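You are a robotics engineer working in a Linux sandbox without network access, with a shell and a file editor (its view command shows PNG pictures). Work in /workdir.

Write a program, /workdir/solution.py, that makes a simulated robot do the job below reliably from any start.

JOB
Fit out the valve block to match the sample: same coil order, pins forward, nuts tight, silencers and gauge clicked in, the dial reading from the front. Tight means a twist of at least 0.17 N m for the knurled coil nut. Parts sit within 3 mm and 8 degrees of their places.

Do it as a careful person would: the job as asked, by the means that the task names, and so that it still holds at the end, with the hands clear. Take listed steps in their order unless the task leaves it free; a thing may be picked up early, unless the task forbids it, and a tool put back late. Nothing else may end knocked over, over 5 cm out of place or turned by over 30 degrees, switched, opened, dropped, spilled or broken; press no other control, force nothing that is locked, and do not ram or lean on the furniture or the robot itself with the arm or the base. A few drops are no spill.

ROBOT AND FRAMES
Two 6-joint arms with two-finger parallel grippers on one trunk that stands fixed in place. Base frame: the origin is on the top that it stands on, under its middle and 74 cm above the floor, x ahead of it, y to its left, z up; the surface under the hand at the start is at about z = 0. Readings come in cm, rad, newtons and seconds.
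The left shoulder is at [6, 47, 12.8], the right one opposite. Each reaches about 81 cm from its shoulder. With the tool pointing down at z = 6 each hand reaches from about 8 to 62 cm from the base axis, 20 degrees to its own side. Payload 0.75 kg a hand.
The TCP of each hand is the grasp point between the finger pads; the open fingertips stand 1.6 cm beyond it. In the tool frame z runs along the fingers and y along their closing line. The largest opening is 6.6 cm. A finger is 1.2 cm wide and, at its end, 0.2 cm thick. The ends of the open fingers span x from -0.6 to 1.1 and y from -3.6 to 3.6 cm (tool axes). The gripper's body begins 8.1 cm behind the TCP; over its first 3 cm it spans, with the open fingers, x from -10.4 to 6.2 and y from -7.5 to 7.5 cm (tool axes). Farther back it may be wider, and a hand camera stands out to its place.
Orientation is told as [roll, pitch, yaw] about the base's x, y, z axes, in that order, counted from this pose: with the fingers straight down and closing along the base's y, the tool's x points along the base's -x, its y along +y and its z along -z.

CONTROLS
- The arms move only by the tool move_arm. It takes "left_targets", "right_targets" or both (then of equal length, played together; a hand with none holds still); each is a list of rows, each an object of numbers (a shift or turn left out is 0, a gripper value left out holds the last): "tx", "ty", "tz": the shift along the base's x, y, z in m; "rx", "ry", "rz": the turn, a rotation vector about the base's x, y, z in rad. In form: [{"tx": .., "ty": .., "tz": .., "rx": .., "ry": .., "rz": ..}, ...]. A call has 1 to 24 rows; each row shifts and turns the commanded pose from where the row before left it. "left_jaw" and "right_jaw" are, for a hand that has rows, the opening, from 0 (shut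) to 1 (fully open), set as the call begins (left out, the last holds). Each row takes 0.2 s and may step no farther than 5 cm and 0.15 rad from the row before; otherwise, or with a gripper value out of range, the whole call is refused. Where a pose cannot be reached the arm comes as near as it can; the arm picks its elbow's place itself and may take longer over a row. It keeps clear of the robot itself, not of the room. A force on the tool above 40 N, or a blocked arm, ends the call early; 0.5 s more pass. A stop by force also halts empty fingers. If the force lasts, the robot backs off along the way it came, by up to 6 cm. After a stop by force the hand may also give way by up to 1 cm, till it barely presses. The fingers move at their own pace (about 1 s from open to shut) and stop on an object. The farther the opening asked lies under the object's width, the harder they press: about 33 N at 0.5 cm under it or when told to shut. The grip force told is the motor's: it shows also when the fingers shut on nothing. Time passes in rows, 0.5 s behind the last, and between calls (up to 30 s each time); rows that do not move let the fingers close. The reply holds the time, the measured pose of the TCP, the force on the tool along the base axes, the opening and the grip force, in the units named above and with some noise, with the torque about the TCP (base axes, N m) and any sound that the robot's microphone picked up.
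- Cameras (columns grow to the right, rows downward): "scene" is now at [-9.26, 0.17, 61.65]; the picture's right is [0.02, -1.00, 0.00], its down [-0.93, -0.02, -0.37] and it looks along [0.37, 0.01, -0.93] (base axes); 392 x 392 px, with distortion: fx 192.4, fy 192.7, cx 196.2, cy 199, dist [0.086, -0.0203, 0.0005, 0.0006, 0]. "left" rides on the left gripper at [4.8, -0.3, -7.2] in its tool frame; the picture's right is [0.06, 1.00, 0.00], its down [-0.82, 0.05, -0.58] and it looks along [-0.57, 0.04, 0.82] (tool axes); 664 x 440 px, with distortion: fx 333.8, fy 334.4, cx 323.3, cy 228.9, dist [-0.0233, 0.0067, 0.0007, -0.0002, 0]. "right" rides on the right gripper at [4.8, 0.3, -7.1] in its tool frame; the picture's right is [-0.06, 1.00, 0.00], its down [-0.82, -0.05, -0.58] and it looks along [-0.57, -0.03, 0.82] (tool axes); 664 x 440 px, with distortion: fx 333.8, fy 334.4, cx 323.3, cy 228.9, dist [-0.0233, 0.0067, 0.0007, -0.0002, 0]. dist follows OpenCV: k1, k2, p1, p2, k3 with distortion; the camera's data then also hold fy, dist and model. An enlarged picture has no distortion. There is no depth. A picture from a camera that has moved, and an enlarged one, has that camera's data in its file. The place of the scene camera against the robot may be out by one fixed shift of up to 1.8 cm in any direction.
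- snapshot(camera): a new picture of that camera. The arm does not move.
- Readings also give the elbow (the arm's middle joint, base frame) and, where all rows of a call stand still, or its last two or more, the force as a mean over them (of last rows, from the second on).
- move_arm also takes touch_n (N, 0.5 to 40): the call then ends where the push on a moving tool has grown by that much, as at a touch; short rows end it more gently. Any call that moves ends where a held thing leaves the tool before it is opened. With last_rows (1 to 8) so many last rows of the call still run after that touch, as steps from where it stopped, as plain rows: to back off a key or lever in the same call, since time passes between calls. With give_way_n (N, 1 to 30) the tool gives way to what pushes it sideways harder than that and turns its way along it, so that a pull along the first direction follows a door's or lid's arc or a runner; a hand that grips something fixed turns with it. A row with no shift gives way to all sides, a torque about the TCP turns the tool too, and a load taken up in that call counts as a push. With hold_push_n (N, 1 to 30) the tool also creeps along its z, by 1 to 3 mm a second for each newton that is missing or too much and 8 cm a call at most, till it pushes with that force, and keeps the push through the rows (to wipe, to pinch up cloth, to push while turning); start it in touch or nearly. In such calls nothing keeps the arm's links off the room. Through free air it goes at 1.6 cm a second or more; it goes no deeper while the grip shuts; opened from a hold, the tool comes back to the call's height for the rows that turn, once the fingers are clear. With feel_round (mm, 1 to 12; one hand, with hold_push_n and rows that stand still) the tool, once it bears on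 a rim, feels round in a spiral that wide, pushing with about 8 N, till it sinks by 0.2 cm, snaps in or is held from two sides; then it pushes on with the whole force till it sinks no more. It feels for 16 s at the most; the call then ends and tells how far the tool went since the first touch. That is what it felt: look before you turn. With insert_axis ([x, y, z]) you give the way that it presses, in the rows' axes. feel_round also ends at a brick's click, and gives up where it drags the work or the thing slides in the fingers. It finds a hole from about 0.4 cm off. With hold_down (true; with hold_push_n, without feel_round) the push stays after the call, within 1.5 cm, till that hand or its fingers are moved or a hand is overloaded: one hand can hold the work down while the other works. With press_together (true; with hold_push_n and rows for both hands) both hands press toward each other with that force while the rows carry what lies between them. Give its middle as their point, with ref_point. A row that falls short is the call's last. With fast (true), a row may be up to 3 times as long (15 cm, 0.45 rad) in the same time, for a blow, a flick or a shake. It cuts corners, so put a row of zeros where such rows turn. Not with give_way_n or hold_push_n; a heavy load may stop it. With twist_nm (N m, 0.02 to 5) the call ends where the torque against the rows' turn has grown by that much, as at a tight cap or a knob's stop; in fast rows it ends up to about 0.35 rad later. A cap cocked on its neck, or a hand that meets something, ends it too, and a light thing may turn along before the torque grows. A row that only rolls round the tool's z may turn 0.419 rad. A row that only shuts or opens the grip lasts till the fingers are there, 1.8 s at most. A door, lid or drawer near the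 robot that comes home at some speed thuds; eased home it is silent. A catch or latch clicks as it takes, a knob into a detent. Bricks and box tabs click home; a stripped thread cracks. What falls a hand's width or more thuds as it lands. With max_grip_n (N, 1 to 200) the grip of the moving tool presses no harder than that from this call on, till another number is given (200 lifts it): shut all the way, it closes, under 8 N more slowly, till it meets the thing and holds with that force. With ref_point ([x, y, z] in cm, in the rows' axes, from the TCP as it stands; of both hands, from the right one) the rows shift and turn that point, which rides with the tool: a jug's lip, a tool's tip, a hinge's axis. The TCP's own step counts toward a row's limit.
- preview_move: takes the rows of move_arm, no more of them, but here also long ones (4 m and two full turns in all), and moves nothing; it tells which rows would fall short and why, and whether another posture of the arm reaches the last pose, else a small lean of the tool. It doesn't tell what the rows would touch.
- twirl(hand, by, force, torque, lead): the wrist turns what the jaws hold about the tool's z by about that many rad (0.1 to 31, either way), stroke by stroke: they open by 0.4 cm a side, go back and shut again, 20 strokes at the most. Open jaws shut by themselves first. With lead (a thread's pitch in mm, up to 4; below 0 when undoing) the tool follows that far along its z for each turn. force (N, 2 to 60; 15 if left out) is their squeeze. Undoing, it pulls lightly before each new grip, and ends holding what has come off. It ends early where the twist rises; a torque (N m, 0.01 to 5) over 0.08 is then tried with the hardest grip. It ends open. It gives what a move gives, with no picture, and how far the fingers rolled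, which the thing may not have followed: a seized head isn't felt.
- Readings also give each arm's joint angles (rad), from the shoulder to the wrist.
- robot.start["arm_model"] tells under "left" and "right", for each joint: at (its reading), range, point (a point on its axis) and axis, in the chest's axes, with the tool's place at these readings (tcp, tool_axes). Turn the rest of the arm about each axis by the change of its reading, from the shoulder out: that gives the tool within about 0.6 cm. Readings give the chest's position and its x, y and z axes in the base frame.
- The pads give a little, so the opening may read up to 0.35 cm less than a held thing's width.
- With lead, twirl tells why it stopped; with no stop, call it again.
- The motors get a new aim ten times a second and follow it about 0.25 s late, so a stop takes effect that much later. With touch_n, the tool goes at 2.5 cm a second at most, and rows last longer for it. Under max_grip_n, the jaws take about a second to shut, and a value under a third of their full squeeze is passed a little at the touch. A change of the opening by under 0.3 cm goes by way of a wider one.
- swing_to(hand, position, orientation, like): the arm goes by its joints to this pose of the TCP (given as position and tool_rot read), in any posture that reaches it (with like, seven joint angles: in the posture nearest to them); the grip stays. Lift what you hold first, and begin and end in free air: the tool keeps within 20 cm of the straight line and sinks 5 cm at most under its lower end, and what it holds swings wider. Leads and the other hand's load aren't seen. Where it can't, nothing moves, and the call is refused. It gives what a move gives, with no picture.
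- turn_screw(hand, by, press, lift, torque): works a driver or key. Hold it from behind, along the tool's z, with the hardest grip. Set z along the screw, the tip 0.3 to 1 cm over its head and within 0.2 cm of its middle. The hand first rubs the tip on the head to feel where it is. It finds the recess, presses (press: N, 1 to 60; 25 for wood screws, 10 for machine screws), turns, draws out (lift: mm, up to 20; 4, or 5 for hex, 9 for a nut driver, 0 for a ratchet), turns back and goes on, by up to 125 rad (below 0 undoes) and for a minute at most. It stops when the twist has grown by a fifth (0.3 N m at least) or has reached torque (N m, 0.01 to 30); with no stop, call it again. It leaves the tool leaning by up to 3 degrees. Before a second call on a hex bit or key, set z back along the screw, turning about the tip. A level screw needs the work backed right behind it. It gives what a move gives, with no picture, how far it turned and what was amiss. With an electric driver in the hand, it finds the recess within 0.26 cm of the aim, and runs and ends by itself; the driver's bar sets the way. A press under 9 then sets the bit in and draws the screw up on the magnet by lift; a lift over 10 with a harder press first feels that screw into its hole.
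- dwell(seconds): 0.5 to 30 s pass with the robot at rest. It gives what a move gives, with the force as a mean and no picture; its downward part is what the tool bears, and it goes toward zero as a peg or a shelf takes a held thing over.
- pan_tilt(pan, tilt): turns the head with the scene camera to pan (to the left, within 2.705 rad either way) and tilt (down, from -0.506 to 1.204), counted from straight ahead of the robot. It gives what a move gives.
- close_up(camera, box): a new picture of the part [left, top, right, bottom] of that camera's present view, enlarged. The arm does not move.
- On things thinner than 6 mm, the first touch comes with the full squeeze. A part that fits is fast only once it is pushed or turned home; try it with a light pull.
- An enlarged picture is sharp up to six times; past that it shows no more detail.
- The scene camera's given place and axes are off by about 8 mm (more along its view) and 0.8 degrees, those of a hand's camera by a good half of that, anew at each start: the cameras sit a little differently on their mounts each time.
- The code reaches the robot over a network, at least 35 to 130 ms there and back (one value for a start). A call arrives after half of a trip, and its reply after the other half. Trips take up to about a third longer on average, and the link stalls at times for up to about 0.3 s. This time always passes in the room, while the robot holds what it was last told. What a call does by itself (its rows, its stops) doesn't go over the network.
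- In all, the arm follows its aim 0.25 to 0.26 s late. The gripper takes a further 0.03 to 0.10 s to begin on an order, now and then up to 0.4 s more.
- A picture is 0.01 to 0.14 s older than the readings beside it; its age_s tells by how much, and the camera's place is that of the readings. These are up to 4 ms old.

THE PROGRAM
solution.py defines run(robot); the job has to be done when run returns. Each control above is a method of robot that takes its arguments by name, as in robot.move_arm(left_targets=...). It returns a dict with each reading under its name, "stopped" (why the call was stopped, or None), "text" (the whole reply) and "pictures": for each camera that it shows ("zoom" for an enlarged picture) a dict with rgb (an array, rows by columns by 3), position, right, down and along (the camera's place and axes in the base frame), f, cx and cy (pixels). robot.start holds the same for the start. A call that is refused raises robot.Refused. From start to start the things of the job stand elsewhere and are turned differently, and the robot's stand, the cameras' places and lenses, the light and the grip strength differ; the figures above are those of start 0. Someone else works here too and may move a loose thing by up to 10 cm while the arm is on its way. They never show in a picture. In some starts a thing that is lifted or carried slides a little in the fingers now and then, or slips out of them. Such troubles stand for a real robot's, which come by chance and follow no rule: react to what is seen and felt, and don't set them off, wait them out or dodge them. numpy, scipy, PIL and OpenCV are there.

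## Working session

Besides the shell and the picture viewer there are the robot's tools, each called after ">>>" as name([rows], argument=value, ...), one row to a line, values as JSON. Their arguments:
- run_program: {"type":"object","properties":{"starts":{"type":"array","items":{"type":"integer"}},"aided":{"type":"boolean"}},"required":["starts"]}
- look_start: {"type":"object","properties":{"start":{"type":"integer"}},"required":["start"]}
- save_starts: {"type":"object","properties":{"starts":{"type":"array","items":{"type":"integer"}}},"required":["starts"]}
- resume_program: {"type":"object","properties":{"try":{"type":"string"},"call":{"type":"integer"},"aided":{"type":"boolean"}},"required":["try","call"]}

Start 0 reads:
clock: 0.0
left_position: [36.69, 24.78, 25.16]
left_tool_rot: [0.009, 0.01, -0.003]
left_wrist_force: [0.2, -0.4, 0.0]
left_wrist_torque: [0.02, 0.01, 0.06]
left_gripper_width: 6.59
left_grasp_force: 0.1
left_joint angles: [0.627, 0.079, 0.0, 1.396, -0.002, 1.682, 0.623]
left_elbow: [12.7, 42.1, 42.21]
right_position: [33.71, -10.43, 25.03]
right_tool_rot: [-0.014, 0.01, 0.003]
right_wrist_force: [0.9, 1.1, 0.0]
right_wrist_torque: [0.03, -0.03, 0.05]
right_gripper_width: 6.59
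right_grasp_force: 0.0
right_joint angles: [0.923, 0.393, 0.0, 0.951, 0.0, 1.815, 0.918]
right_elbow: [16.3, -33.5, 38.21]
chest position: [-0.01, -0.0, 12.8]
chest axes: [[1.0, 0.0, 0.0], [0.0, 1.0, 0.0], [0.0, 0.0, 1.0]]
head pan, tilt: [0.024, 1.189]
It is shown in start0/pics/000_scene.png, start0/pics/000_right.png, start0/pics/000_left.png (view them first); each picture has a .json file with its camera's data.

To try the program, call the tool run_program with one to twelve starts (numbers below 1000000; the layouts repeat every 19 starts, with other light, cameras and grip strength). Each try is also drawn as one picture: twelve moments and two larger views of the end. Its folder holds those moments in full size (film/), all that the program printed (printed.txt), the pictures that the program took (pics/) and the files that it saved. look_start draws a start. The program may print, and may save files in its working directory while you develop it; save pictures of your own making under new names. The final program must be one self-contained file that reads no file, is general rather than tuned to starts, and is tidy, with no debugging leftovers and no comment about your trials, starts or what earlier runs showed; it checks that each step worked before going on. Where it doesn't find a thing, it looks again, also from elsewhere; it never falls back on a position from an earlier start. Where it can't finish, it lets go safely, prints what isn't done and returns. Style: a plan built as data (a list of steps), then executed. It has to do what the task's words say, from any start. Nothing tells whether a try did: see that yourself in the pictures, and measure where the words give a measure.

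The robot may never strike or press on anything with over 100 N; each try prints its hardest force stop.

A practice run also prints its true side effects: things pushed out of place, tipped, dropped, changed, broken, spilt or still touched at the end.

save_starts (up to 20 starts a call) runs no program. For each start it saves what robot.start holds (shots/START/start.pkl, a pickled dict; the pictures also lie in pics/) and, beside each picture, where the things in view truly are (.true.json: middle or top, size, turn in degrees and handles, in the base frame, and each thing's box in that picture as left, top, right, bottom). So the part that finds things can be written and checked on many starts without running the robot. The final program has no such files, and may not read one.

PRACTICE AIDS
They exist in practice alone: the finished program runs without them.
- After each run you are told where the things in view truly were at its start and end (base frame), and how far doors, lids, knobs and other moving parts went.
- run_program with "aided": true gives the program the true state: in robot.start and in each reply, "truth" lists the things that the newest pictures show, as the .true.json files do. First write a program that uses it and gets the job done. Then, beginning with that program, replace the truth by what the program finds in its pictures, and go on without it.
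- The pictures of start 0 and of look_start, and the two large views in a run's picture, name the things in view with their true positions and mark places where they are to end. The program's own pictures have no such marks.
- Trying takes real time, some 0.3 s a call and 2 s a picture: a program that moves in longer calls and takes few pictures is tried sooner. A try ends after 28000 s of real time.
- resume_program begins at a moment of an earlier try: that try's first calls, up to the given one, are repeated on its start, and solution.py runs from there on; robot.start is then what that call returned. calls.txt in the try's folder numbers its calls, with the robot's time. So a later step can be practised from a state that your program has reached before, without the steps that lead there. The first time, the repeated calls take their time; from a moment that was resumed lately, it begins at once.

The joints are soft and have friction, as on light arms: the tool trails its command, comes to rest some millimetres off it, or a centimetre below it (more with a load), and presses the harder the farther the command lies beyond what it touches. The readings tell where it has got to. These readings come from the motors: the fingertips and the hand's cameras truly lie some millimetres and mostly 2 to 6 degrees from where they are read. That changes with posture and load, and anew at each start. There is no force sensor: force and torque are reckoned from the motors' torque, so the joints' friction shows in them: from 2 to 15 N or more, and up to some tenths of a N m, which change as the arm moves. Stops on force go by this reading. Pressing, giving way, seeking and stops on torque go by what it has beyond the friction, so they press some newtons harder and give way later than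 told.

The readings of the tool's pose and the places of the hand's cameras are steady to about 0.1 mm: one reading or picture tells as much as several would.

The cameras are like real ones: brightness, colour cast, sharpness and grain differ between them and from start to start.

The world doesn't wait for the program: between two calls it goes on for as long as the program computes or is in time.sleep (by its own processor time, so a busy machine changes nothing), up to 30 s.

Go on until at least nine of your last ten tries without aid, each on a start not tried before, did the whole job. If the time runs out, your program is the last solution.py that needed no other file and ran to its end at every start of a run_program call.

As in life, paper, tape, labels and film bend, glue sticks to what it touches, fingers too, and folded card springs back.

```bash
cd /workdir; ls -laR . | head -50; cat start0/pics/*.json; nproc; free -g; python3 -V
```

```text
.:
total 16
drwxr-xr-x  4 agent agent 4096 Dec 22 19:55 .
drwxr-xr-x 22 root  root  4096 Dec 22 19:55 ..
drwxr-xr-x  2 agent agent 4096 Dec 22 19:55 pics
drwxr-xr-x  3 agent agent 4096 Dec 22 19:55 start0

./pics:
total 8
drwxr-xr-x 2 agent agent 4096 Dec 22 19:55 .
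drwxr-xr-x 4 agent agent 4096 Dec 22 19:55 ..

./start0:
total 12
drwxr-xr-x 3 agent agent 4096 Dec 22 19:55 .
drwxr-xr-x 4 agent agent 4096 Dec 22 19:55 ..
drwxr-xr-x 2 agent agent 4096 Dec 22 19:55 pics

./start0/pics:
total 876
drwxr-xr-x 2 agent agent   4096 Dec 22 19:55 .
drwxr-xr-x 3 agent agent   4096 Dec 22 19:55 ..
-rw-r--r-- 1 agent agent    274 Jan  1  1970 000_left.json
-rw-r--r-- 1 agent agent 329000 Jan  1  1970 000_left.png
-rw-r--r-- 1 agent agent    274 Jan  1  1970 000_right.json
-rw-r--r-- 1 agent agent 284484 Jan  1  1970 000_right.png
-rw-r--r-- 1 agent agent    271 Jan  1  1970 000_scene.json
-rw-r--r-- 1 agent agent 256208 Jan  1  1970 000_scene.png
{"position": [31.96, 24.54, 32.42], "right": [-0.0564, 0.9983, 0.0089], "down": [0.8233, 0.0415, 0.5662], "along": [0.5649, 0.0392, -0.8242], "f": 333.8, "cx": 323.3, "cy": 228.9, "fy": 334.4, "dist": [-0.0233, 0.0067, 0.0007, -0.0002, 0], "model": "radial", "age_s": 0.046}{"position": [29.01, -9.92, 32.21], "right": [0.0561, 0.9984, -0.0147], "down": [0.823, -0.0379, 0.5668], "along": [0.5653, -0.0439, -0.8237], "f": 333.8, "cx": 323.3, "cy": 228.9, "fy": 334.4, "dist": [-0.0233, 0.0067, 0.0007, -0.0002, 0], "model": "radial", "age_s": 0.02}{"position": [-9.26, 0.17, 61.65], "right": [0.0247, -0.9997, 0.0], "down": [-0.9273, -0.0229, -0.3737], "along": [0.3735, 0.0092, -0.9276], "f": 192.4, "cx": 196.2, "cy": 199.0, "fy": 192.7, "dist": [0.086, -0.0203, 0.0005, 0.0006, 0], "model": "radial", "age_s": 0.025}2
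               total        used        free      shared  buff/cache   available
Mem:               3           0           3           0           0           3
Swap:              0           0           0
Python 3.13.15
```

View /workdir/start0/pics/000_scene.png

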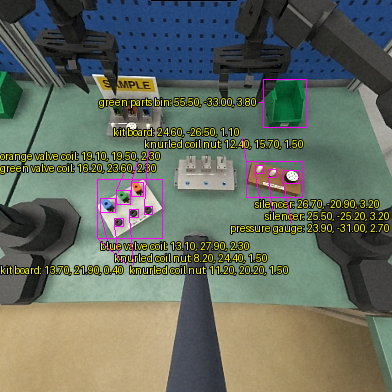

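View /workdir/start0/pics/000_right.png

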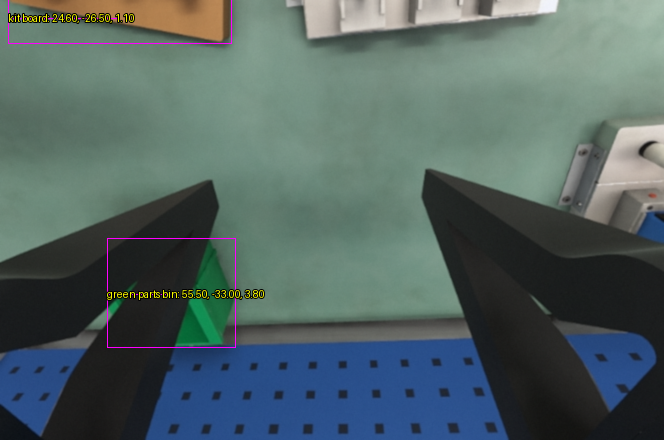

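View /workdir/start0/pics/000_left.png

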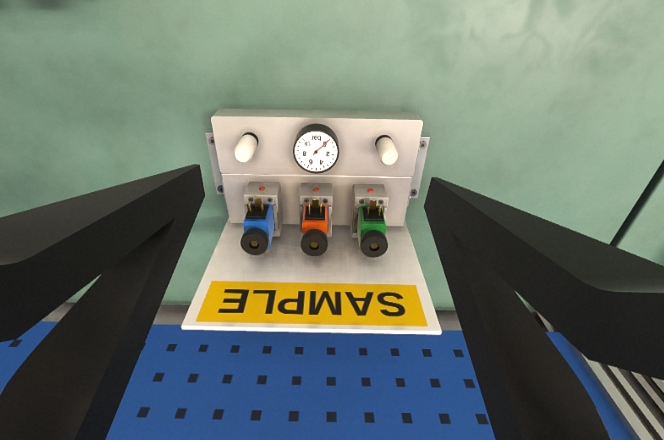

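>>> save_starts(starts=[0,1,2,3,4,5,6,7,8,9,10,11,12,13,14,15,16,17,18])

```text
shots/0: start.pkl, pics/000_scene.true.json, pics/000_right.true.json, pics/000_left.true.json
shots/1: start.pkl, pics/000_scene.true.json, pics/000_right.true.json, pics/000_left.true.json
shots/2: start.pkl, pics/000_scene.true.json, pics/000_right.true.json, pics/000_left.true.json
shots/3: start.pkl, pics/000_scene.true.json, pics/000_right.true.json, pics/000_left.true.json
shots/4: start.pkl, pics/000_scene.true.json, pics/000_right.true.json, pics/000_left.true.json
shots/5: start.pkl, pics/000_scene.true.json, pics/000_right.true.json, pics/000_left.true.json
shots/6: start.pkl, pics/000_scene.true.json, pics/000_right.true.json, pics/000_left.true.json
shots/7: start.pkl, pics/000_scene.true.json, pics/000_right.true.json, pics/000_left.true.json
shots/8: start.pkl, pics/000_scene.true.json, pics/000_right.true.json, pics/000_left.true.json
shots/9: start.pkl, pics/000_scene.true.json, pics/000_right.true.json, pics/000_left.true.json
shots/10: start.pkl, pics/000_scene.true.json, pics/000_right.true.json, pics/000_left.true.json
shots/11: start.pkl, pics/000_scene.true.json, pics/000_right.true.json, pics/000_left.true.json
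shots/12: start.pkl, pics/000_scene.true.json, pics/000_right.true.json, pics/000_left.true.json
shots/13: start.pkl, pics/000_scene.true.json, pics/000_right.true.json, pics/000_left.true.json
shots/14: start.pkl, pics/000_scene.true.json, pics/000_right.true.json, pics/000_left.true.json
shots/15: start.pkl, pics/000_scene.true.json, pics/000_right.true.json, pics/000_left.true.json
shots/16: start.pkl, pics/000_scene.true.json, pics/000_right.true.json, pics/000_left.true.json
shots/17: start.pkl, pics/000_scene.true.json, pics/000_right.true.json, pics/000_left.true.json
shots/18: start.pkl, pics/000_scene.true.json, pics/000_right.true.json, pics/000_left.true.json
```

>>> look_start(start=1)

```text
clock: 0.0
left_position: [40.84, 38.54, 27.49]
left_tool_rot: [0.005, 0.014, -0.002]
left_wrist_force: [0.6, 0.2, 0.3]
left_wrist_torque: [0.0, 0.03, 0.0]
left_gripper_width: 6.59
left_grasp_force: 0.1
left_joint angles: [0.239, 0.021, 0.0, 1.389, -0.002, 1.747, 0.236]
left_elbow: [12.39, 45.39, 42.69]
right_position: [34.97, -5.01, 24.95]
right_tool_rot: [-0.014, 0.009, 0.002]
right_wrist_force: [-0.8, 1.0, -0.7]
right_wrist_torque: [-0.04, 0.01, 0.03]
right_gripper_width: 6.59
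right_grasp_force: 0.0
right_joint angles: [0.967, 0.791, 0.0, 0.248, 0.0, 2.121, 0.963]
right_elbow: [20.48, -26.01, 29.7]
chest position: [-0.0, -0.02, 12.81]
chest axes: [[1.0, 0.0, 0.0], [0.0, 1.0, 0.0], [0.0, 0.0, 1.0]]
head pan, tilt: [0.007, 1.08]
pictures: runs/002_start1/pics/000_scene.png, runs/002_start1/pics/000_right.png, runs/002_start1/pics/000_left.png
```

```bash
cd /workdir; ls shots/0 shots/0/pics; cat shots/0/pics/*.true.json; python3 -c "
import pickle
d=pickle.load(open('shots/0/start.pkl','rb'))
for k,v in d.items():
    if k=='pictures':
        for c,p in v.items(): print(c,{a:(b.shape if a=='rgb' else b) for a,b in p.items()})
    else: print(k,repr(v))
"; pip list 2>/dev/null
```

```text
shots/0:
pics
start.pkl

shots/0/pics:
000_left.json
000_left.png
000_left.true.json
000_right.json
000_right.png
000_right.true.json
000_scene.json
000_scene.png
000_scene.true.json
{"time_s": 0.0, "things": [{"name": "green valve coil", "centre": [16.2, 23.6, 2.3], "size": [2.2, 4.2, 3.0], "yaw": -46.0, "tilt": 0, "foot_top_z": [0.8, 3.8]}, {"name": "orange valve coil", "centre": [19.1, 19.5, 2.3], "size": [2.2, 4.2, 3.0], "yaw": -60.0, "tilt": 0, "foot_top_z": [0.8, 3.8]}, {"name": "blue valve coil", "centre": [13.1, 27.9, 2.3], "size": [2.2, 4.2, 3.0], "yaw": -50.0, "tilt": 0, "foot_top_z": [0.8, 3.8]}, {"name": "knurled coil nut", "centre": [8.2, 24.4, 1.5], "size": [2.4, 2.4, 1.4], "yaw": -54.0, "tilt": 0, "foot_top_z": [0.8, 2.2]}, {"name": "knurled coil nut", "centre": [11.2, 20.2, 1.5], "size": [2.4, 2.4, 1.4], "yaw": -54.0, "tilt": 0, "foot_top_z": [0.8, 2.2]}, {"name": "knurled coil nut", "centre": [12.4, 15.7, 1.5], "size": [2.4, 2.4, 1.4], "yaw": 4.0, "tilt": 0, "foot_top_z": [0.8, 2.2]}, {"name": "silencer", "centre": [26.7, -20.9, 3.2], "size":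 [1.6, 1.6, 4.9], "yaw": -106.0, "tilt": 0, "foot_top_z": [0.7, 5.6]}, {"name": "silencer", "centre": [25.5, -25.2, 3.2], "size": [1.6, 1.6, 4.9], "yaw": -106.0, "tilt": 0, "foot_top_z": [0.7, 5.6]}, {"name": "pressure gauge", "centre": [23.9, -31.0, 2.7], "size": [4.0, 4.0, 4.0], "yaw": -106.0, "tilt": 0, "foot_top_z": [0.7, 4.7]}, {"name": "kit board", "centre": [24.6, -26.5, 1.1], "size": [17.0, 8.0, 2.2], "yaw": -106.0, "tilt": 0, "foot_top_z": [0.0, 2.2]}, {"name": "kit board", "centre": [13.7, 21.9, 0.4], "size": [17.0, 13.0, 0.8], "yaw": -54.0, "tilt": 0, "foot_top_z": [0.0, 0.8]}, {"name": "green parts bin", "centre": [55.5, -33.0, 3.8], "size": [11.8, 15.0, 7.5], "yaw": -88.0, "tilt": 0, "foot_top_z": [0.0, 7.5]}]}{"time_s": 0.0, "things": [{"name": "green valve coil", "centre": [16.2, 23.6, 2.3], "size": [2.2, 4.2, 3.0], "yaw": -46.0, "tilt": 0, "foot_top_z": [0.8, 3.8]}, {"name": "orange valve coil", "centre": [19.1, 19.5, 2.3], "size": [2.2, 4.2, 3.0], "yaw": -60.0, "tilt": 0, "foot_top_z": [0.8, 3.8]}, {"name": "blue valve coil", "centre": [13.1, 27.9, 2.3], "size": [2.2, 4.2, 3.0], "yaw": -50.0, "tilt": 0, "foot_top_z": [0.8, 3.8]}, {"name": "knurled coil nut", "centre": [8.2, 24.4, 1.5], "size": [2.4, 2.4, 1.4], "yaw": -54.0, "tilt": 0, "foot_top_z": [0.8, 2.2]}, {"name": "knurled coil nut", "centre": [11.2, 20.2, 1.5], "size": [2.4, 2.4, 1.4], "yaw": -54.0, "tilt": 0, "foot_top_z": [0.8, 2.2]}, {"name": "knurled coil nut", "centre": [12.4, 15.7, 1.5], "size": [2.4, 2.4, 1.4], "yaw": 4.0, "tilt": 0, "foot_top_z": [0.8, 2.2]}, {"name": "silencer", "centre": [26.7, -20.9, 3.2], "size": [1.6, 1.6, 4.9], "yaw": -106.0, "tilt": 0, "foot_top_z": [0.7, 5.6]}, {"name": "silencer", "centre": [25.5, -25.2, 3.2], "size": [1.6, 1.6, 4.9], "yaw": -106.0, "tilt": 0, "foot_top_z":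 [0.7, 5.6]}, {"name": "pressure gauge", "centre": [23.9, -31.0, 2.7], "size": [4.0, 4.0, 4.0], "yaw": -106.0, "tilt": 0, "foot_top_z": [0.7, 4.7]}, {"name": "kit board", "centre": [24.6, -26.5, 1.1], "size": [17.0, 8.0, 2.2], "yaw": -106.0, "tilt": 0, "foot_top_z": [0.0, 2.2], "box": [8, -3, 231, 43]}, {"name": "kit board", "centre": [13.7, 21.9, 0.4], "size": [17.0, 13.0, 0.8], "yaw": -54.0, "tilt": 0, "foot_top_z": [0.0, 0.8]}, {"name": "green parts bin", "centre": [55.5, -33.0, 3.8], "size": [11.8, 15.0, 7.5], "yaw": -88.0, "tilt": 0, "foot_top_z": [0.0, 7.5], "box": [107, 238, 235, 347]}]}{"time_s": 0.0, "things": [{"name": "green valve coil", "centre": [16.2, 23.6, 2.3], "size": [2.2, 4.2, 3.0], "yaw": -46.0, "tilt": 0, "foot_top_z": [0.8, 3.8], "box": [116, 190, 130, 204]}, {"name": "orange valve coil", "centre": [19.1, 19.5, 2.3], "size": [2.2, 4.2, 3.0], "yaw": -60.0, "tilt": 0, "foot_top_z": [0.8, 3.8], "box": [131, 182, 143, 196]}, {"name": "blue valve coil", "centre": [13.1, 27.9, 2.3], "size": [2.2, 4.2, 3.0], "yaw": -50.0, "tilt": 0, "foot_top_z": [0.8, 3.8], "box": [100, 198, 115, 212]}, {"name": "knurled coil nut", "centre": [8.2, 24.4, 1.5], "size": [2.4, 2.4, 1.4], "yaw": -54.0, "tilt": 0, "foot_top_z": [0.8, 2.2], "box": [114, 218, 123, 226]}, {"name": "knurled coil nut", "centre": [11.2, 20.2, 1.5], "size": [2.4, 2.4, 1.4], "yaw": -54.0, "tilt": 0, "foot_top_z": [0.8, 2.2], "box": [129, 209, 138, 217]}, {"name": "knurled coil nut", "centre": [12.4, 15.7, 1.5], "size": [2.4, 2.4, 1.4], "yaw": 4.0, "tilt": 0, "foot_top_z": [0.8, 2.2], "box": [144, 206, 152, 214]}, {"name": "silencer", "centre": [26.7, -20.9, 3.2], "size": [1.6, 1.6, 4.9], "yaw": -106.0, "tilt": 0, "foot_top_z": [0.7, 5.6], "box": [255, 165, 263, 173]}, {"name": "silencer", "centre": [25.5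, -25.2, 3.2], "size": [1.6, 1.6, 4.9], "yaw": -106.0, "tilt": 0, "foot_top_z": [0.7, 5.6], "box": [268, 169, 276, 177]}, {"name": "pressure gauge", "centre": [23.9, -31.0, 2.7], "size": [4.0, 4.0, 4.0], "yaw": -106.0, "tilt": 0, "foot_top_z": [0.7, 4.7], "box": [283, 170, 299, 183]}, {"name": "kit board", "centre": [24.6, -26.5, 1.1], "size": [17.0, 8.0, 2.2], "yaw": -106.0, "tilt": 0, "foot_top_z": [0.0, 2.2], "box": [246, 161, 302, 197]}, {"name": "kit board", "centre": [13.7, 21.9, 0.4], "size": [17.0, 13.0, 0.8], "yaw": -54.0, "tilt": 0, "foot_top_z": [0.0, 0.8], "box": [97, 179, 162, 238]}, {"name": "green parts bin", "centre": [55.5, -33.0, 3.8], "size": [11.8, 15.0, 7.5], "yaw": -88.0, "tilt": 0, "foot_top_z": [0.0, 7.5], "box": [263, 79, 306, 127]}]}stopped None
text 'clock: 0.0\nleft_position: [36.69, 24.78, 25.16]\nleft_tool_rot: [0.009, 0.01, -0.003]\nleft_wrist_force: [0.2, -0.4, 0.0]\nleft_wrist_torque: [0.02, 0.01, 0.06]\nleft_gripper_width: 6.59\nleft_grasp_force: 0.1\nleft_joint angles: [0.627, 0.079, 0.0, 1.396, -0.002, 1.682, 0.623]\nleft_elbow: [12.7, 42.1, 42.21]\nright_position: [33.71, -10.43, 25.03]\nright_tool_rot: [-0.014, 0.01, 0.003]\nright_wrist_force: [0.9, 1.1, 0.0]\nright_wrist_torque: [0.03, -0.03, 0.05]\nright_gripper_width: 6.59\nright_grasp_force: 0.0\nright_joint angles: [0.923, 0.393, 0.0, 0.951, 0.0, 1.815, 0.918]\nright_elbow: [16.3, -33.5, 38.21]\nchest position: [-0.01, -0.0, 12.8]\nchest axes: [[1.0, 0.0, 0.0], [0.0, 1.0, 0.0], [0.0, 0.0, 1.0]]\nhead pan, tilt: [0.024, 1.189]'
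clock 0.0
left_position [36.69, 24.78, 25.16]
left_tool_rot [0.009, 0.01, -0.003]
left_wrist_force [0.2, -0.4, 0.0]
left_wrist_torque [0.02, 0.01, 0.06]
left_gripper_width 6.59
left_grasp_force 0.1
left_joint angles [0.627, 0.079, 0.0, 1.396, -0.002, 1.682, 0.623]
left_elbow [12.7, 42.1, 42.21]
right_position [33.71, -10.43, 25.03]
right_tool_rot [-0.014, 0.01, 0.003]
right_wrist_force [0.9, 1.1, 0.0]
right_wrist_torque [0.03, -0.03, 0.05]
right_gripper_width 6.59
right_grasp_force 0.0
right_joint angles [0.923, 0.393, 0.0, 0.951, 0.0, 1.815, 0.918]
right_elbow [16.3, -33.5, 38.21]
chest position [-0.01, -0.0, 12.8]
chest axes [[1.0, 0.0, 0.0], [0.0, 1.0, 0.0], [0.0, 0.0, 1.0]]
head pan, tilt [0.024, 1.189]
scene {'position': array([-9.26,  0.17, 61.65]), 'right': array([ 0.0247, -0.9997,  0.    ]), 'down': array([-0.9273, -0.0229, -0.3737]), 'along': array([ 0.3735,  0.0092, -0.9276]), 'f': 192.4, 'cx': 196.2, 'cy': 199.0, 'fy': 192.7, 'dist': array([ 0.086 , -0.0203,  0.0005,  0.0006,  0.    ]), 'model': 'radial', 'age_s': 0.025, 'rgb': (392, 392, 3)}
right {'position': array([29.01, -9.92, 32.21]), 'right': array([ 0.0561,  0.9984, -0.0147]), 'down': array([ 0.823 , -0.0379,  0.5668]), 'along': array([ 0.5653, -0.0439, -0.8237]), 'f': 333.8, 'cx': 323.3, 'cy': 228.9, 'fy': 334.4, 'dist': array([-0.0233,  0.0067,  0.0007, -0.0002,  0.    ]), 'model': 'radial', 'age_s': 0.02, 'rgb': (440, 664, 3)}
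left {'position': array([31.96, 24.54, 32.42]), 'right': array([-0.0564,  0.9983,  0.0089]), 'down': array([0.8233, 0.0415, 0.5662]), 'along': array([ 0.5649,  0.0392, -0.8242]), 'f': 333.8, 'cx': 323.3, 'cy': 228.9, 'fy': 334.4, 'dist': array([-0.0233,  0.0067,  0.0007, -0.0002,  0.    ]), 'model': 'radial', 'age_s': 0.046, 'rgb': (440, 664, 3)}
arm_model {'left': {'at': [0.62675, 0.07819, 0.0, 1.39626, -0.00087, 1.68162, 0.62308], 'range': [[-3.05433, 3.05433], [-1.81514, 1.22173], [0.0, 0.0], [0.03491, 3.10669], [-3.05433, 3.05433], [-1.8326, 2.19911], [-3.05433, 3.05433]], 'point': [[6.0, 47.0, -4.8], [6.0, 47.0, 0.0], [6.0, 47.0, 0.0], [12.71, 42.14, 29.45], [28.83, 30.47, 31.37], [36.89, 24.63, 32.34], [36.77, 24.73, 21.86]], 'axis': [[0.0, 0.0, -1.0], [0.5865, 0.8099, 0.0], [0.0, 0.0, 0.0], [0.5865, 0.8099, 0.0], [-0.8062, 0.5838, -0.0963], [0.5864, 0.81, 0.0009], [0.0112, -0.0092, 0.9999]], 'slides': [False, False, False, False, False, False, False], 'tcp': [36.68, 24.81, 12.36], 'tool_axes': [[-0.9999, 0.0028, 0.0104], [0.0029, 1.0, 0.0092], [-0.0104, 0.0092, -0.9999]]}, 'right': {'at': [0.92241, 0.39287, 0.0, 0.95103, 0.0007, 1.81514, 0.91769], 'range': [[-3.05433, 3.05433], [-1.81514, 1.22173], [0.0, 0.0], [0.03491, 3.10669], [-3.05433, 3.05433], [-1.8326, 2.19911], [-3.05433, 3.05433]], 'point': [[6.0, -47.0, -4.8], [6.0, -47.0, 0.0], [6.0, -47.0, 0.0], [16.26, -33.46, 25.44], [28.03, -17.93, 29.94], [33.91, -10.16, 32.19], [33.79, -10.3, 21.71]], 'axis': [[0.0, 0.0, 1.0], [-0.7971, 0.6039, 0.0], [0.0, 0.0, 0.0], [-0.7971, 0.6039, 0.0], [0.5884, 0.7766, 0.225], [-0.7972, 0.6037, 0.0007], [-0.011, -0.0134, -0.9998]], 'slides': [False, False, False, False, False, False, False], 'tcp': [33.7, -10.43, 12.22], 'tool_axes': [[-0.9999, -0.0041, 0.0103], [-0.0043, 0.9999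, -0.0134], [-0.0102, -0.0134, -0.9999]]}}
```

View /workdir/runs/002_start1/pics/000_scene.png

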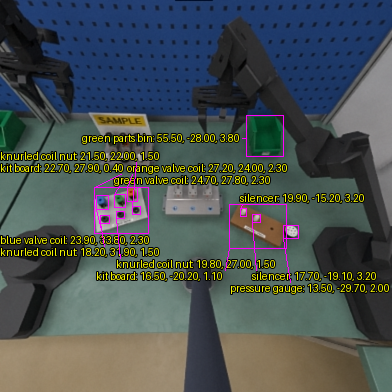

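```bash
cd /workdir; python3 -c "
import json,pickle
for s in range(19):
    t=json.load(open(f'shots/{s}/pics/000_scene.true.json'))
    d=pickle.load(open(f'shots/{s}/start.pkl','rb'))
    print('---',s,d['left_position'],d['right_position'],d['head pan, tilt'], d['pictures']['scene']['position'], d['arm_model']['left']['point'][1], d['chest position'])
    for x in t['things']: print('  ',x['name'],x['centre'],x['size'],x['yaw'],x['tilt'],[ (k,v) for k,v in x.items() if k not in('name','centre','size','yaw','tilt','foot_top_z','box')])
"
python3 -c "
import pickle,cv2,numpy as np
ims=[]
for s in range(19):
    d=pickle.load(open(f'/workdir/shots/{s}/start.pkl','rb'))
    im=d['pictures']['scene']['rgb'][:,:,::-1].copy()
    print(im.shape)
    im=cv2.resize(im[40:300,40:350],None,fx=2,fy=2,interpolation=cv2.INTER_CUBIC)
    cv2.putText(im,str(s),(5,30),0,1,(0,0,255),2)
    ims.append(im)
ims.append(ims[0]*0);ims.append(ims[0]*0);ims+= [ims[0]*0]*3
import os; os.makedirs('/workdir/v',exist_ok=True)
for k in range(4):
    cv2.imwrite(f'/workdir/v/m{k}.png',np.vstack([np.hstack(ims[k*6:k*6+3]),np.hstack(ims[k*6+3:k*6+6])]))
"
```

```text
--- 0 [36.69, 24.78, 25.16] [33.71, -10.43, 25.03] [0.024, 1.189] [-9.26  0.17 61.65] [6.0, 47.0, 0.0] [-0.01, -0.0, 12.8]
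   green valve coil [16.2, 23.6, 2.3] [2.2, 4.2, 3.0] -46.0 0 []
   orange valve coil [19.1, 19.5, 2.3] [2.2, 4.2, 3.0] -60.0 0 []
   blue valve coil [13.1, 27.9, 2.3] [2.2, 4.2, 3.0] -50.0 0 []
   knurled coil nut [8.2, 24.4, 1.5] [2.4, 2.4, 1.4] -54.0 0 []
   knurled coil nut [11.2, 20.2, 1.5] [2.4, 2.4, 1.4] -54.0 0 []
   knurled coil nut [12.4, 15.7, 1.5] [2.4, 2.4, 1.4] 4.0 0 []
   silencer [26.7, -20.9, 3.2] [1.6, 1.6, 4.9] -106.0 0 []
   silencer [25.5, -25.2, 3.2] [1.6, 1.6, 4.9] -106.0 0 []
   pressure gauge [23.9, -31.0, 2.7] [4.0, 4.0, 4.0] -106.0 0 []
   kit board [24.6, -26.5, 1.1] [17.0, 8.0, 2.2] -106.0 0 []
   kit board [13.7, 21.9, 0.4] [17.0, 13.0, 0.8] -54.0 0 []
   green parts bin [55.5, -33.0, 3.8] [11.8, 15.0, 7.5] -88.0 0 []
--- 1 [40.84, 38.54, 27.49] [34.97, -5.01, 24.95] [0.007, 1.08] [-8.210e+00  5.000e-02  6.243e+01] [6.0, 47.0, 0.0] [-0.0, -0.02, 12.81]
   green valve coil [24.7, 27.8, 2.3] [2.2, 4.2, 3.0] -61.0 0 []
   orange valve coil [27.2, 24.0, 2.3] [2.2, 4.2, 3.0] -77.0 0 []
   blue valve coil [23.9, 33.8, 2.3] [2.2, 4.2, 3.0] -67.0 0 []
   knurled coil nut [18.2, 31.9, 1.5] [2.4, 2.4, 1.4] -71.0 0 []
   knurled coil nut [19.8, 27.0, 1.5] [2.4, 2.4, 1.4] -71.0 0 []
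   knurled coil nut [21.5, 22.0, 1.5] [2.4, 2.4, 1.4] -71.0 0 []
   silencer [19.9, -15.2, 3.2] [1.6, 1.6, 4.9] -119.0 0 []
   silencer [17.7, -19.1, 3.2] [1.6, 1.6, 4.9] -119.0 0 []
   pressure gauge [13.5, -29.7, 2.0] [4.0, 4.0, 4.0] -157.0 0 []
   kit board [16.5, -20.2, 1.1] [17.0, 8.0, 2.2] -119.0 0 []
   kit board [22.7, 27.9, 0.4] [17.0, 13.0, 0.8] -71.0 0 []
   green parts bin [55.5, -28.0, 3.8] [11.8, 15.0, 7.5] -88.0 0 []
--- 2 [28.61, 20.83, 31.49] [30.07, -46.97, 32.51] [-0.131, 0.899] [-6.74 -1.22 63.99] [6.0, 47.0, 0.0] [0.01, -0.01, 12.79]
   green valve coil [24.2, 25.3, 2.3] [2.2, 4.2, 3.0] -70.0 0 []
   orange valve coil [25.2, 20.4, 2.3] [2.2, 4.2, 3.0] -84.0 0 []
   blue valve coil [23.1, 30.5, 2.3] [2.2, 4.2, 3.0] -74.0 0 []
   knurled coil nut [17.2, 29.3, 1.5] [2.4, 2.4, 1.4] -78.0 0 []
   knurled coil nut [18.3, 24.2, 1.5] [2.4, 2.4, 1.4] -78.0 0 []
   knurled coil nut [19.4, 19.1, 1.5] [2.4, 2.4, 1.4] -78.0 0 []
   silencer [17.8, -5.3, 3.2] [1.6, 1.6, 4.9] -61.0 0 []
   silencer [20.0, -9.3, 3.2] [1.6, 1.6, 4.9] -61.0 0 []
   pressure gauge [20.4, -32.5, 2.0] [4.0, 4.0, 4.0] -180.0 0 []
   kit board [21.2, 24.8, 0.4] [17.0, 13.0, 0.8] -78.0 0 []
   kit board [20.3, -10.8, 1.1] [17.0, 8.0, 2.2] -61.0 0 []
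--- 3 [32.25, 35.92, 25.24] [30.04, -46.99, 32.5] [0.047, 1.136] [-8.75  0.34 62.01] [6.0, 47.0, 0.0] [0.01, 0.0, 12.79]
   green valve coil [8.1, 26.7, 2.3] [2.2, 4.2, 3.0] -111.0 0 []
   orange valve coil [5.7, 22.3, 2.3] [2.2, 4.2, 3.0] -125.0 0 []
   blue valve coil [10.7, 31.3, 2.3] [2.2, 4.2, 3.0] -115.0 0 []
   knurled coil nut [5.5, 34.3, 1.5] [2.4, 2.4, 1.4] -119.0 0 []
   knurled coil nut [3.2, 28.1, 1.5] [2.4, 2.4, 1.4] 149.0 0 []
   knurled coil nut [0.4, 25.2, 1.5] [2.4, 2.4, 1.4] -119.0 0 []
   silencer [4.4, -13.5, 3.2] [1.6, 1.6, 4.9] -89.0 0 []
   silencer [4.5, -18.0, 3.2] [1.6, 1.6, 4.9] -89.0 0 []
   pressure gauge [4.5, -24.0, 2.7] [4.0, 4.0, 4.0] -89.0 0 []
   kit board [5.6, 28.3, 0.4] [17.0, 13.0, 0.8] -119.0 0 []
   green parts bin [45.5, -23.0, 3.8] [11.8, 15.0, 7.5] -88.0 0 []
--- 4 [29.57, 19.39, 29.65] [33.49, -10.97, 25.0] [0.066, 1.201] [-9.39  0.43 61.57] [6.0, 47.0, 0.0] [-0.02, -0.01, 12.79]
   green valve coil [20.1, 18.7, 2.3] [2.2, 4.2, 3.0] -108.0 0 []
   orange valve coil [19.6, 11.5, 2.3] [2.2, 4.2, 3.0] 33.0 0 []
   blue valve coil [22.4, 23.4, 2.3] [2.2, 4.2, 3.0] -112.0 0 []
   knurled coil nut [17.0, 26.1, 1.5] [2.4, 2.4, 1.4] -116.0 0 []
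   knurled coil nut [14.8, 21.4, 1.5] [2.4, 2.4, 1.4] -116.0 0 []
   knurled coil nut [12.5, 16.7, 1.5] [2.4, 2.4, 1.4] -116.0 0 []
   silencer [32.3, -14.4, 3.2] [1.6, 1.6, 4.9] -77.0 0 []
   silencer [33.4, -18.7, 3.2] [1.6, 1.6, 4.9] -77.0 0 []
   pressure gauge [34.7, -24.6, 2.7] [4.0, 4.0, 4.0] -77.0 0 []
   kit board [33.2, -20.3, 1.1] [17.0, 8.0, 2.2] -77.0 0 []
   kit board [17.5, 20.1, 0.4] [17.0, 13.0, 0.8] -116.0 0 []
   green parts bin [60.5, -28.0, 3.8] [11.8, 15.0, 7.5] -88.0 0 []
--- 5 [35.61, 28.29, 25.25] [28.83, -1.6, 24.99] [0.021, 1.063] [-8.05  0.16 62.57] [6.0, 47.0, 0.0] [-0.01, 0.0, 12.8]
   green valve coil [22.5, 28.5, 2.3] [2.2, 4.2, 3.0] -67.0 0 []
   orange valve coil [23.8, 23.6, 2.3] [2.2, 4.2, 3.0] -81.0 0 []
   blue valve coil [20.5, 34.7, 2.3] [2.2, 4.2, 3.0] -36.0 0 []
   knurled coil nut [15.3, 32.1, 1.5] [2.4, 2.4, 1.4] -75.0 0 []
   knurled coil nut [16.7, 27.1, 1.5] [2.4, 2.4, 1.4] -75.0 0 []
   knurled coil nut [18.0, 22.0, 1.5] [2.4, 2.4, 1.4] -75.0 0 []
   silencer [40.4, -12.6, 3.2] [1.6, 1.6, 4.9] -86.0 0 []
   silencer [40.7, -17.1, 3.2] [1.6, 1.6, 4.9] -86.0 0 []
   pressure gauge [22.3, -33.5, 2.0] [4.0, 4.0, 4.0] 33.0 0 []
   kit board [19.6, 27.8, 0.4] [17.0, 13.0, 0.8] -75.0 0 []
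   kit board [40.3, -18.6, 1.1] [17.0, 8.0, 2.2] -86.0 0 []
--- 6 [29.99, 29.23, 33.81] [30.06, -47.03, 32.49] [0.016, 1.114] [-8.53  0.11 62.17] [6.0, 47.0, 0.0] [0.01, -0.01, 12.8]
   green valve coil [18.0, 26.8, 2.3] [2.2, 4.2, 3.0] -83.0 0 []
   orange valve coil [20.1, 19.8, 2.3] [2.2, 4.2, 3.0] -20.0 0 []
   blue valve coil [18.1, 32.1, 2.3] [2.2, 4.2, 3.0] -87.0 0 []
   knurled coil nut [12.9, 33.0, 1.5] [2.4, 2.4, 1.4] 33.0 0 []
   knurled coil nut [12.0, 27.0, 1.5] [2.4, 2.4, 1.4] -91.0 0 []
   knurled coil nut [12.0, 21.8, 1.5] [2.4, 2.4, 1.4] -91.0 0 []
   silencer [12.0, -16.6, 3.2] [1.6, 1.6, 4.9] -87.0 0 []
   silencer [12.2, -21.1, 3.2] [1.6, 1.6, 4.9] -87.0 0 []
   pressure gauge [12.5, -27.1, 2.7] [4.0, 4.0, 4.0] -87.0 0 []
   kit board [15.0, 26.9, 0.4] [17.0, 13.0, 0.8] -91.0 0 []
   green parts bin [50.5, -28.0, 3.8] [11.8, 15.0, 7.5] -88.0 0 []
   kit board [11.8, -22.6, 1.1] [17.0, 8.0, 2.2] -87.0 0 []
--- 7 [36.67, 38.48, 27.99] [30.06, -46.93, 32.52] [0.211, 1.15] [-9.04  1.49 61.9 ] [6.0, 47.0, 0.0] [0.01, -0.0, 12.81]
   green valve coil [6.8, 27.1, 2.3] [2.2, 4.2, 3.0] -50.0 0 []
   orange valve coil [9.5, 22.8, 2.3] [2.2, 4.2, 3.0] -64.0 0 []
   blue valve coil [4.0, 31.6, 2.3] [2.2, 4.2, 3.0] -54.0 0 []
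   knurled coil nut [-2.6, 29.8, 1.5] [2.4, 2.4, 1.4] -84.0 0 []
   knurled coil nut [1.7, 24.1, 1.5] [2.4, 2.4, 1.4] -58.0 0 []
   knurled coil nut [5.2, 18.1, 1.5] [2.4, 2.4, 1.4] -103.0 0 []
   silencer [12.7, -8.6, 2.7] [1.6, 1.6, 4.9] 94.0 0 []
   silencer [27.7, -18.7, 3.2] [1.6, 1.6, 4.9] -98.0 0 []
   pressure gauge [26.9, -24.7, 2.7] [4.0, 4.0, 4.0] -98.0 0 []
   green parts bin [45.5, -28.0, 3.8] [11.8, 15.0, 7.5] -88.0 0 []
   kit board [27.0, -20.2, 1.1] [17.0, 8.0, 2.2] -98.0 0 []
   kit board [4.2, 25.6, 0.4] [17.0, 13.0, 0.8] -58.0 0 []
--- 8 [40.49, 44.47, 27.98] [30.1, -46.96, 32.53] [0.079, 1.058] [-8.04  0.63 62.6 ] [6.0, 47.0, 0.0] [-0.0, -0.0, 12.79]
   green valve coil [10.3, 23.1, 2.3] [2.2, 4.2, 3.0] -64.0 0 []
   orange valve coil [11.8, 18.3, 2.3] [2.2, 4.2, 3.0] -78.0 0 []
   blue valve coil [7.2, 28.4, 2.3] [2.2, 4.2, 3.0] -146.0 0 []
   knurled coil nut [2.6, 25.0, 1.5] [2.4, 2.4, 1.4] -179.0 0 []
   knurled coil nut [4.5, 21.3, 1.5] [2.4, 2.4, 1.4] -72.0 0 []
   knurled coil nut [6.1, 16.4, 1.5] [2.4, 2.4, 1.4] -72.0 0 []
   silencer [12.1, -12.5, 3.2] [1.6, 1.6, 4.9] -86.0 0 []
   silencer [12.5, -17.0, 3.2] [1.6, 1.6, 4.9] -86.0 0 []
   pressure gauge [22.5, -27.9, 2.0] [4.0, 4.0, 4.0] 152.0 0 []
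   green parts bin [50.5, -28.0, 3.8] [11.8, 15.0, 7.5] -88.0 0 []
--- 9 [37.01, 39.58, 25.18] [30.07, -46.97, 32.52] [0.096, 1.187] [-9.27  0.65 61.66] [6.0, 47.0, 0.0] [-0.02, 0.0, 12.81]
   green valve coil [25.4, 32.8, 2.3] [2.2, 4.2, 3.0] -99.0 0 []
   orange valve coil [25.6, 25.7, 2.3] [2.2, 4.2, 3.0] -10.0 0 []
   blue valve coil [28.2, 39.1, 2.3] [2.2, 4.2, 3.0] 5.0 0 []
   knurled coil nut [21.3, 39.7, 1.5] [2.4, 2.4, 1.4] -107.0 0 []
   knurled coil nut [19.7, 34.7, 1.5] [2.4, 2.4, 1.4] -107.0 0 []
   knurled coil nut [18.2, 29.7, 1.5] [2.4, 2.4, 1.4] -107.0 0 []
   silencer [9.0, -11.5, 3.2] [1.6, 1.6, 4.9] -105.0 0 []
   silencer [7.8, -15.9, 3.2] [1.6, 1.6, 4.9] -105.0 0 []
   pressure gauge [6.2, -21.7, 2.7] [4.0, 4.0, 4.0] -105.0 0 []
   kit board [22.6, 33.8, 0.4] [17.0, 13.0, 0.8] -107.0 0 []
   green parts bin [50.5, -23.0, 3.8] [11.8, 15.0, 7.5] -88.0 0 []
--- 10 [27.98, 38.25, 28.46] [30.06, -46.93, 32.49] [0.168, 1.082] [-8.34  1.29 62.41] [6.0, 47.0, 0.0] [-0.0, -0.0, 12.83]
   green valve coil [9.4, 29.3, 2.3] [2.2, 4.2, 3.0] -7.0 0 []
   orange valve coil [11.7, 24.7, 2.3] [2.2, 4.2, 3.0] -80.0 0 []
   blue valve coil [8.9, 34.6, 2.3] [2.2, 4.2, 3.0] -70.0 0 []
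   knurled coil nut [1.2, 33.3, 1.5] [2.4, 2.4, 1.4] 51.0 0 []
   knurled coil nut [4.5, 28.0, 1.5] [2.4, 2.4, 1.4] -74.0 0 []
   knurled coil nut [5.9, 23.0, 1.5] [2.4, 2.4, 1.4] -74.0 0 []
   silencer [24.4, -14.3, 3.2] [1.6, 1.6, 4.9] -125.0 0 []
   silencer [21.8, -18.0, 3.2] [1.6, 1.6, 4.9] -125.0 0 []
   pressure gauge [14.5, -27.2, 2.0] [4.0, 4.0, 4.0] -148.0 0 []
   kit board [7.4, 28.8, 0.4] [17.0, 13.0, 0.8] -74.0 0 []
   kit board [20.5, -18.9, 1.1] [17.0, 8.0, 2.2] -125.0 0 []
   green parts bin [50.5, -23.0, 3.8] [11.8, 15.0, 7.5] -88.0 0 []
--- 11 [37.92, 30.02, 25.18] [28.82, -1.45, 24.97] [0.04, 1.087] [-8.29  0.31 62.37] [6.0, 47.0, 0.0] [0.0, -0.01, 12.81]
   green valve coil [20.5, 23.7, 2.3] [2.2, 4.2, 3.0] -99.0 0 []
   orange valve coil [19.1, 18.9, 2.3] [2.2, 4.2, 3.0] -113.0 0 []
   blue valve coil [22.0, 28.7, 2.3] [2.2, 4.2, 3.0] -103.0 0 []
   knurled coil nut [16.3, 30.5, 1.5] [2.4, 2.4, 1.4] -107.0 0 []
   knurled coil nut [14.8, 25.5, 1.5] [2.4, 2.4, 1.4] -107.0 0 []
   knurled coil nut [13.3, 20.6, 1.5] [2.4, 2.4, 1.4] -107.0 0 []
   silencer [35.2, -8.1, 2.5] [1.6, 1.6, 4.9] 26.0 0 []
   silencer [11.8, -21.8, 3.2] [1.6, 1.6, 4.9] -110.0 0 []
   pressure gauge [9.7, -27.4, 2.7] [4.0, 4.0, 4.0] -110.0 0 []
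   kit board [17.7, 24.7, 0.4] [17.0, 13.0, 0.8] -107.0 0 []
   kit board [10.8, -23.0, 1.1] [17.0, 8.0, 2.2] -110.0 0 []
--- 12 [30.71, 33.86, 29.6] [30.08, -46.97, 32.53] [0.216, 1.025] [-7.91  1.79 62.87] [6.0, 47.0, 0.0] [0.01, 0.01, 12.82]
   green valve coil [6.6, 25.2, 2.3] [2.2, 4.2, 3.0] -66.0 0 []
   orange valve coil [8.0, 20.3, 2.3] [2.2, 4.2, 3.0] -80.0 0 []
   blue valve coil [5.2, 30.2, 2.3] [2.2, 4.2, 3.0] -70.0 0 []
   knurled coil nut [-0.2, 30.4, 1.5] [2.4, 2.4, 1.4] 90.0 0 []
   knurled coil nut [0.8, 23.6, 1.5] [2.4, 2.4, 1.4] -74.0 0 []
   knurled coil nut [2.2, 18.6, 1.5] [2.4, 2.4, 1.4] -74.0 0 []
   silencer [12.5, -10.4, 0.8] [1.6, 1.6, 4.9] 126.0 90 []
   silencer [15.9, -19.5, 3.2] [1.6, 1.6, 4.9] -88.0 0 []
   pressure gauge [16.1, -25.5, 2.7] [4.0, 4.0, 4.0] -88.0 0 []
   green parts bin [45.5, -28.0, 3.8] [11.8, 15.0, 7.5] -88.0 0 []
   kit board [3.7, 24.4, 0.4] [17.0, 13.0, 0.8] -74.0 0 []
   kit board [15.5, -21.0, 1.1] [17.0, 8.0, 2.2] -88.0 0 []
--- 13 [32.62, 13.47, 25.11] [32.0, -14.86, 25.08] [-0.054, 1.063] [-8.07 -0.43 62.56] [6.0, 47.0, 0.0] [0.0, -0.0, 12.81]
   green valve coil [27.2, 20.5, 2.3] [2.2, 4.2, 3.0] -65.0 0 []
   orange valve coil [28.7, 15.6, 2.3] [2.2, 4.2, 3.0] -79.0 0 []
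   blue valve coil [25.6, 25.5, 2.3] [2.2, 4.2, 3.0] -69.0 0 []
   knurled coil nut [19.9, 23.7, 1.5] [2.4, 2.4, 1.4] -73.0 0 []
   knurled coil nut [21.4, 18.7, 1.5] [2.4, 2.4, 1.4] -73.0 0 []
   knurled coil nut [23.0, 13.8, 1.5] [2.4, 2.4, 1.4] -73.0 0 []
   silencer [29.0, -20.1, 2.5] [1.6, 1.6, 4.9] 132.0 0 []
   silencer [8.1, -18.7, 3.2] [1.6, 1.6, 4.9] -57.0 0 []
   pressure gauge [13.0, -28.8, 2.0] [4.0, 4.0, 4.0] -177.0 0 []
   kit board [24.3, 19.6, 0.4] [17.0, 13.0, 0.8] -73.0 0 []
   kit board [8.5, -20.3, 1.1] [17.0, 8.0, 2.2] -57.0 0 []
   green parts bin [50.5, -38.0, 3.8] [11.8, 15.0, 7.5] -88.0 0 []
--- 14 [24.98, 33.63, 36.46] [30.08, -47.02, 32.49] [0.051, 1.201] [-9.38  0.34 61.57] [6.0, 47.0, 0.0] [0.01, -0.0, 12.81]
   green valve coil [13.5, 24.7, 2.3] [2.2, 4.2, 3.0] -86.0 0 []
   orange valve coil [13.2, 19.6, 2.3] [2.2, 4.2, 3.0] -100.0 0 []
   blue valve coil [13.8, 29.9, 2.3] [2.2, 4.2, 3.0] -90.0 0 []
   knurled coil nut [7.8, 30.3, 1.5] [2.4, 2.4, 1.4] -94.0 0 []
   knurled coil nut [7.5, 25.1, 1.5] [2.4, 2.4, 1.4] -94.0 0 []
   knurled coil nut [7.2, 19.9, 1.5] [2.4, 2.4, 1.4] -94.0 0 []
   silencer [4.2, -9.2, 3.2] [1.6, 1.6, 4.9] -79.0 0 []
   silencer [5.0, -13.6, 3.2] [1.6, 1.6, 4.9] -79.0 0 []
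   pressure gauge [7.1, -24.2, 2.0] [4.0, 4.0, 4.0] 64.0 0 []
   kit board [10.5, 24.9, 0.4] [17.0, 13.0, 0.8] -94.0 0 []
   green parts bin [50.5, -28.0, 3.8] [11.8, 15.0, 7.5] -88.0 0 []
--- 15 [31.84, 15.2, 27.75] [33.84, -10.02, 25.06] [-0.028, 1.005] [-7.55 -0.24 63.03] [6.0, 47.0, 0.0] [-0.0, -0.01, 12.8]
   green valve coil [27.4, 20.1, 2.3] [2.2, 4.2, 3.0] -56.0 0 []
   orange valve coil [29.6, 15.6, 2.3] [2.2, 4.2, 3.0] -70.0 0 []
   blue valve coil [25.1, 24.8, 2.3] [2.2, 4.2, 3.0] -60.0 0 []
   knurled coil nut [19.7, 22.2, 1.5] [2.4, 2.4, 1.4] -64.0 0 []
   knurled coil nut [22.0, 17.5, 1.5] [2.4, 2.4, 1.4] -64.0 0 []
   knurled coil nut [24.3, 12.9, 1.5] [2.4, 2.4, 1.4] -64.0 0 []
   silencer [16.8, -18.1, 3.2] [1.6, 1.6, 4.9] -79.0 0 []
   silencer [17.7, -22.5, 3.2] [1.6, 1.6, 4.9] -79.0 0 []
   pressure gauge [18.9, -28.4, 2.7] [4.0, 4.0, 4.0] -79.0 0 []
   kit board [24.7, 18.9, 0.4] [17.0, 13.0, 0.8] -64.0 0 []
   kit board [17.5, -24.0, 1.1] [17.0, 8.0, 2.2] -79.0 0 []
   green parts bin [60.5, -33.0, 3.8] [11.8, 15.0, 7.5] -88.0 0 []
--- 16 [28.75, 2.25, 24.97] [32.71, -26.02, 28.78] [-0.065, 1.152] [-8.92 -0.45 61.89] [6.0, 47.0, 0.0] [-0.01, -0.01, 12.81]
   green valve coil [9.9, -24.1, 2.3] [2.2, 4.2, 3.0] 108.0 0 []
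   orange valve coil [7.4, -19.5, 2.3] [2.2, 4.2, 3.0] 48.0 0 []
   blue valve coil [10.8, -29.2, 2.3] [2.2, 4.2, 3.0] 104.0 0 []
   knurled coil nut [16.7, -28.3, 1.5] [2.4, 2.4, 1.4] 100.0 0 []
   knurled coil nut [16.6, -21.8, 1.5] [2.4, 2.4, 1.4] 81.0 0 []
   knurled coil nut [15.0, -18.0, 1.5] [2.4, 2.4, 1.4] 100.0 0 []
   silencer [29.0, 15.9, 3.2] [1.6, 1.6, 4.9] 104.0 0 []
   silencer [27.9, 20.3, 3.2] [1.6, 1.6, 4.9] 104.0 0 []
   pressure gauge [10.4, 25.8, 2.0] [4.0, 4.0, 4.0] 177.0 0 []
   kit board [28.0, 21.9, 1.1] [17.0, 8.0, 2.2] 104.0 0 []
   kit board [12.9, -23.6, 0.4] [17.0, 13.0, 0.8] 100.0 0 []
--- 17 [32.15, 14.54, 25.15] [33.64, -10.53, 25.01] [-0.01, 1.044] [-7.88 -0.09 62.72] [6.0, 47.0, 0.0] [0.01, 0.0, 12.8]
   green valve coil [17.0, 14.8, 2.3] [2.2, 4.2, 3.0] -98.0 0 []
   orange valve coil [15.0, 10.0, 2.3] [2.2, 4.2, 3.0] 22.0 0 []
   blue valve coil [18.5, 19.8, 2.3] [2.2, 4.2, 3.0] -102.0 0 []
   knurled coil nut [12.7, 21.5, 1.5] [2.4, 2.4, 1.4] -106.0 0 []
   knurled coil nut [11.3, 16.6, 1.5] [2.4, 2.4, 1.4] -106.0 0 []
   knurled coil nut [9.8, 11.6, 1.5] [2.4, 2.4, 1.4] -106.0 0 []
   silencer [15.9, -18.5, 2.5] [1.6, 1.6, 4.9] 38.0 0 []
   silencer [36.2, -17.6, 3.2] [1.6, 1.6, 4.9] -120.0 0 []
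   pressure gauge [33.3, -22.8, 2.7] [4.0, 4.0, 4.0] -120.0 0 []
   kit board [35.0, -18.7, 1.1] [17.0, 8.0, 2.2] -120.0 0 []
   kit board [14.2, 15.7, 0.4] [17.0, 13.0, 0.8] -106.0 0 []
   green parts bin [55.5, -33.0, 3.8] [11.8, 15.0, 7.5] -88.0 0 []
--- 18 [37.68, 31.04, 25.19] [28.72, -3.18, 25.0] [-0.11, 1.065] [-8.12 -0.87 62.54] [6.0, 47.0, 0.0] [-0.01, -0.02, 12.78]
   green valve coil [21.5, 26.6, 2.3] [2.2, 4.2, 3.0] -62.0 0 []
   orange valve coil [23.2, 21.9, 2.3] [2.2, 4.2, 3.0] -76.0 0 []
   blue valve coil [19.8, 31.5, 2.3] [2.2, 4.2, 3.0] -66.0 0 []
   knurled coil nut [14.1, 29.6, 1.5] [2.4, 2.4, 1.4] -70.0 0 []
   knurled coil nut [15.8, 24.7, 1.5] [2.4, 2.4, 1.4] -70.0 0 []
   knurled coil nut [17.6, 19.8, 1.5] [2.4, 2.4, 1.4] -70.0 0 []
   silencer [28.7, -21.7, 3.2] [1.6, 1.6, 4.9] -111.0 0 []
   silencer [27.1, -25.9, 3.2] [1.6, 1.6, 4.9] -111.0 0 []
   pressure gauge [12.7, -30.6, 2.0] [4.0, 4.0, 4.0] -37.0 0 []
   kit board [18.7, 25.7, 0.4] [17.0, 13.0, 0.8] -70.0 0 []
   kit board [26.1, -27.1, 1.1] [17.0, 8.0, 2.2] -111.0 0 []
   green parts bin [45.5, -33.0, 3.8] [11.8, 15.0, 7.5] -88.0 0 []
(392, 392, 3)
(392, 392, 3)
(392, 392, 3)
(392, 392, 3)
(392, 392, 3)
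(392, 392, 3)
(392, 392, 3)
(392, 392, 3)
(392, 392, 3)
(392, 392, 3)
(392, 392, 3)
(392, 392, 3)
(392, 392, 3)
(392, 392, 3)
(392, 392, 3)
(392, 392, 3)
(392, 392, 3)
(392, 392, 3)
(392, 392, 3)
```

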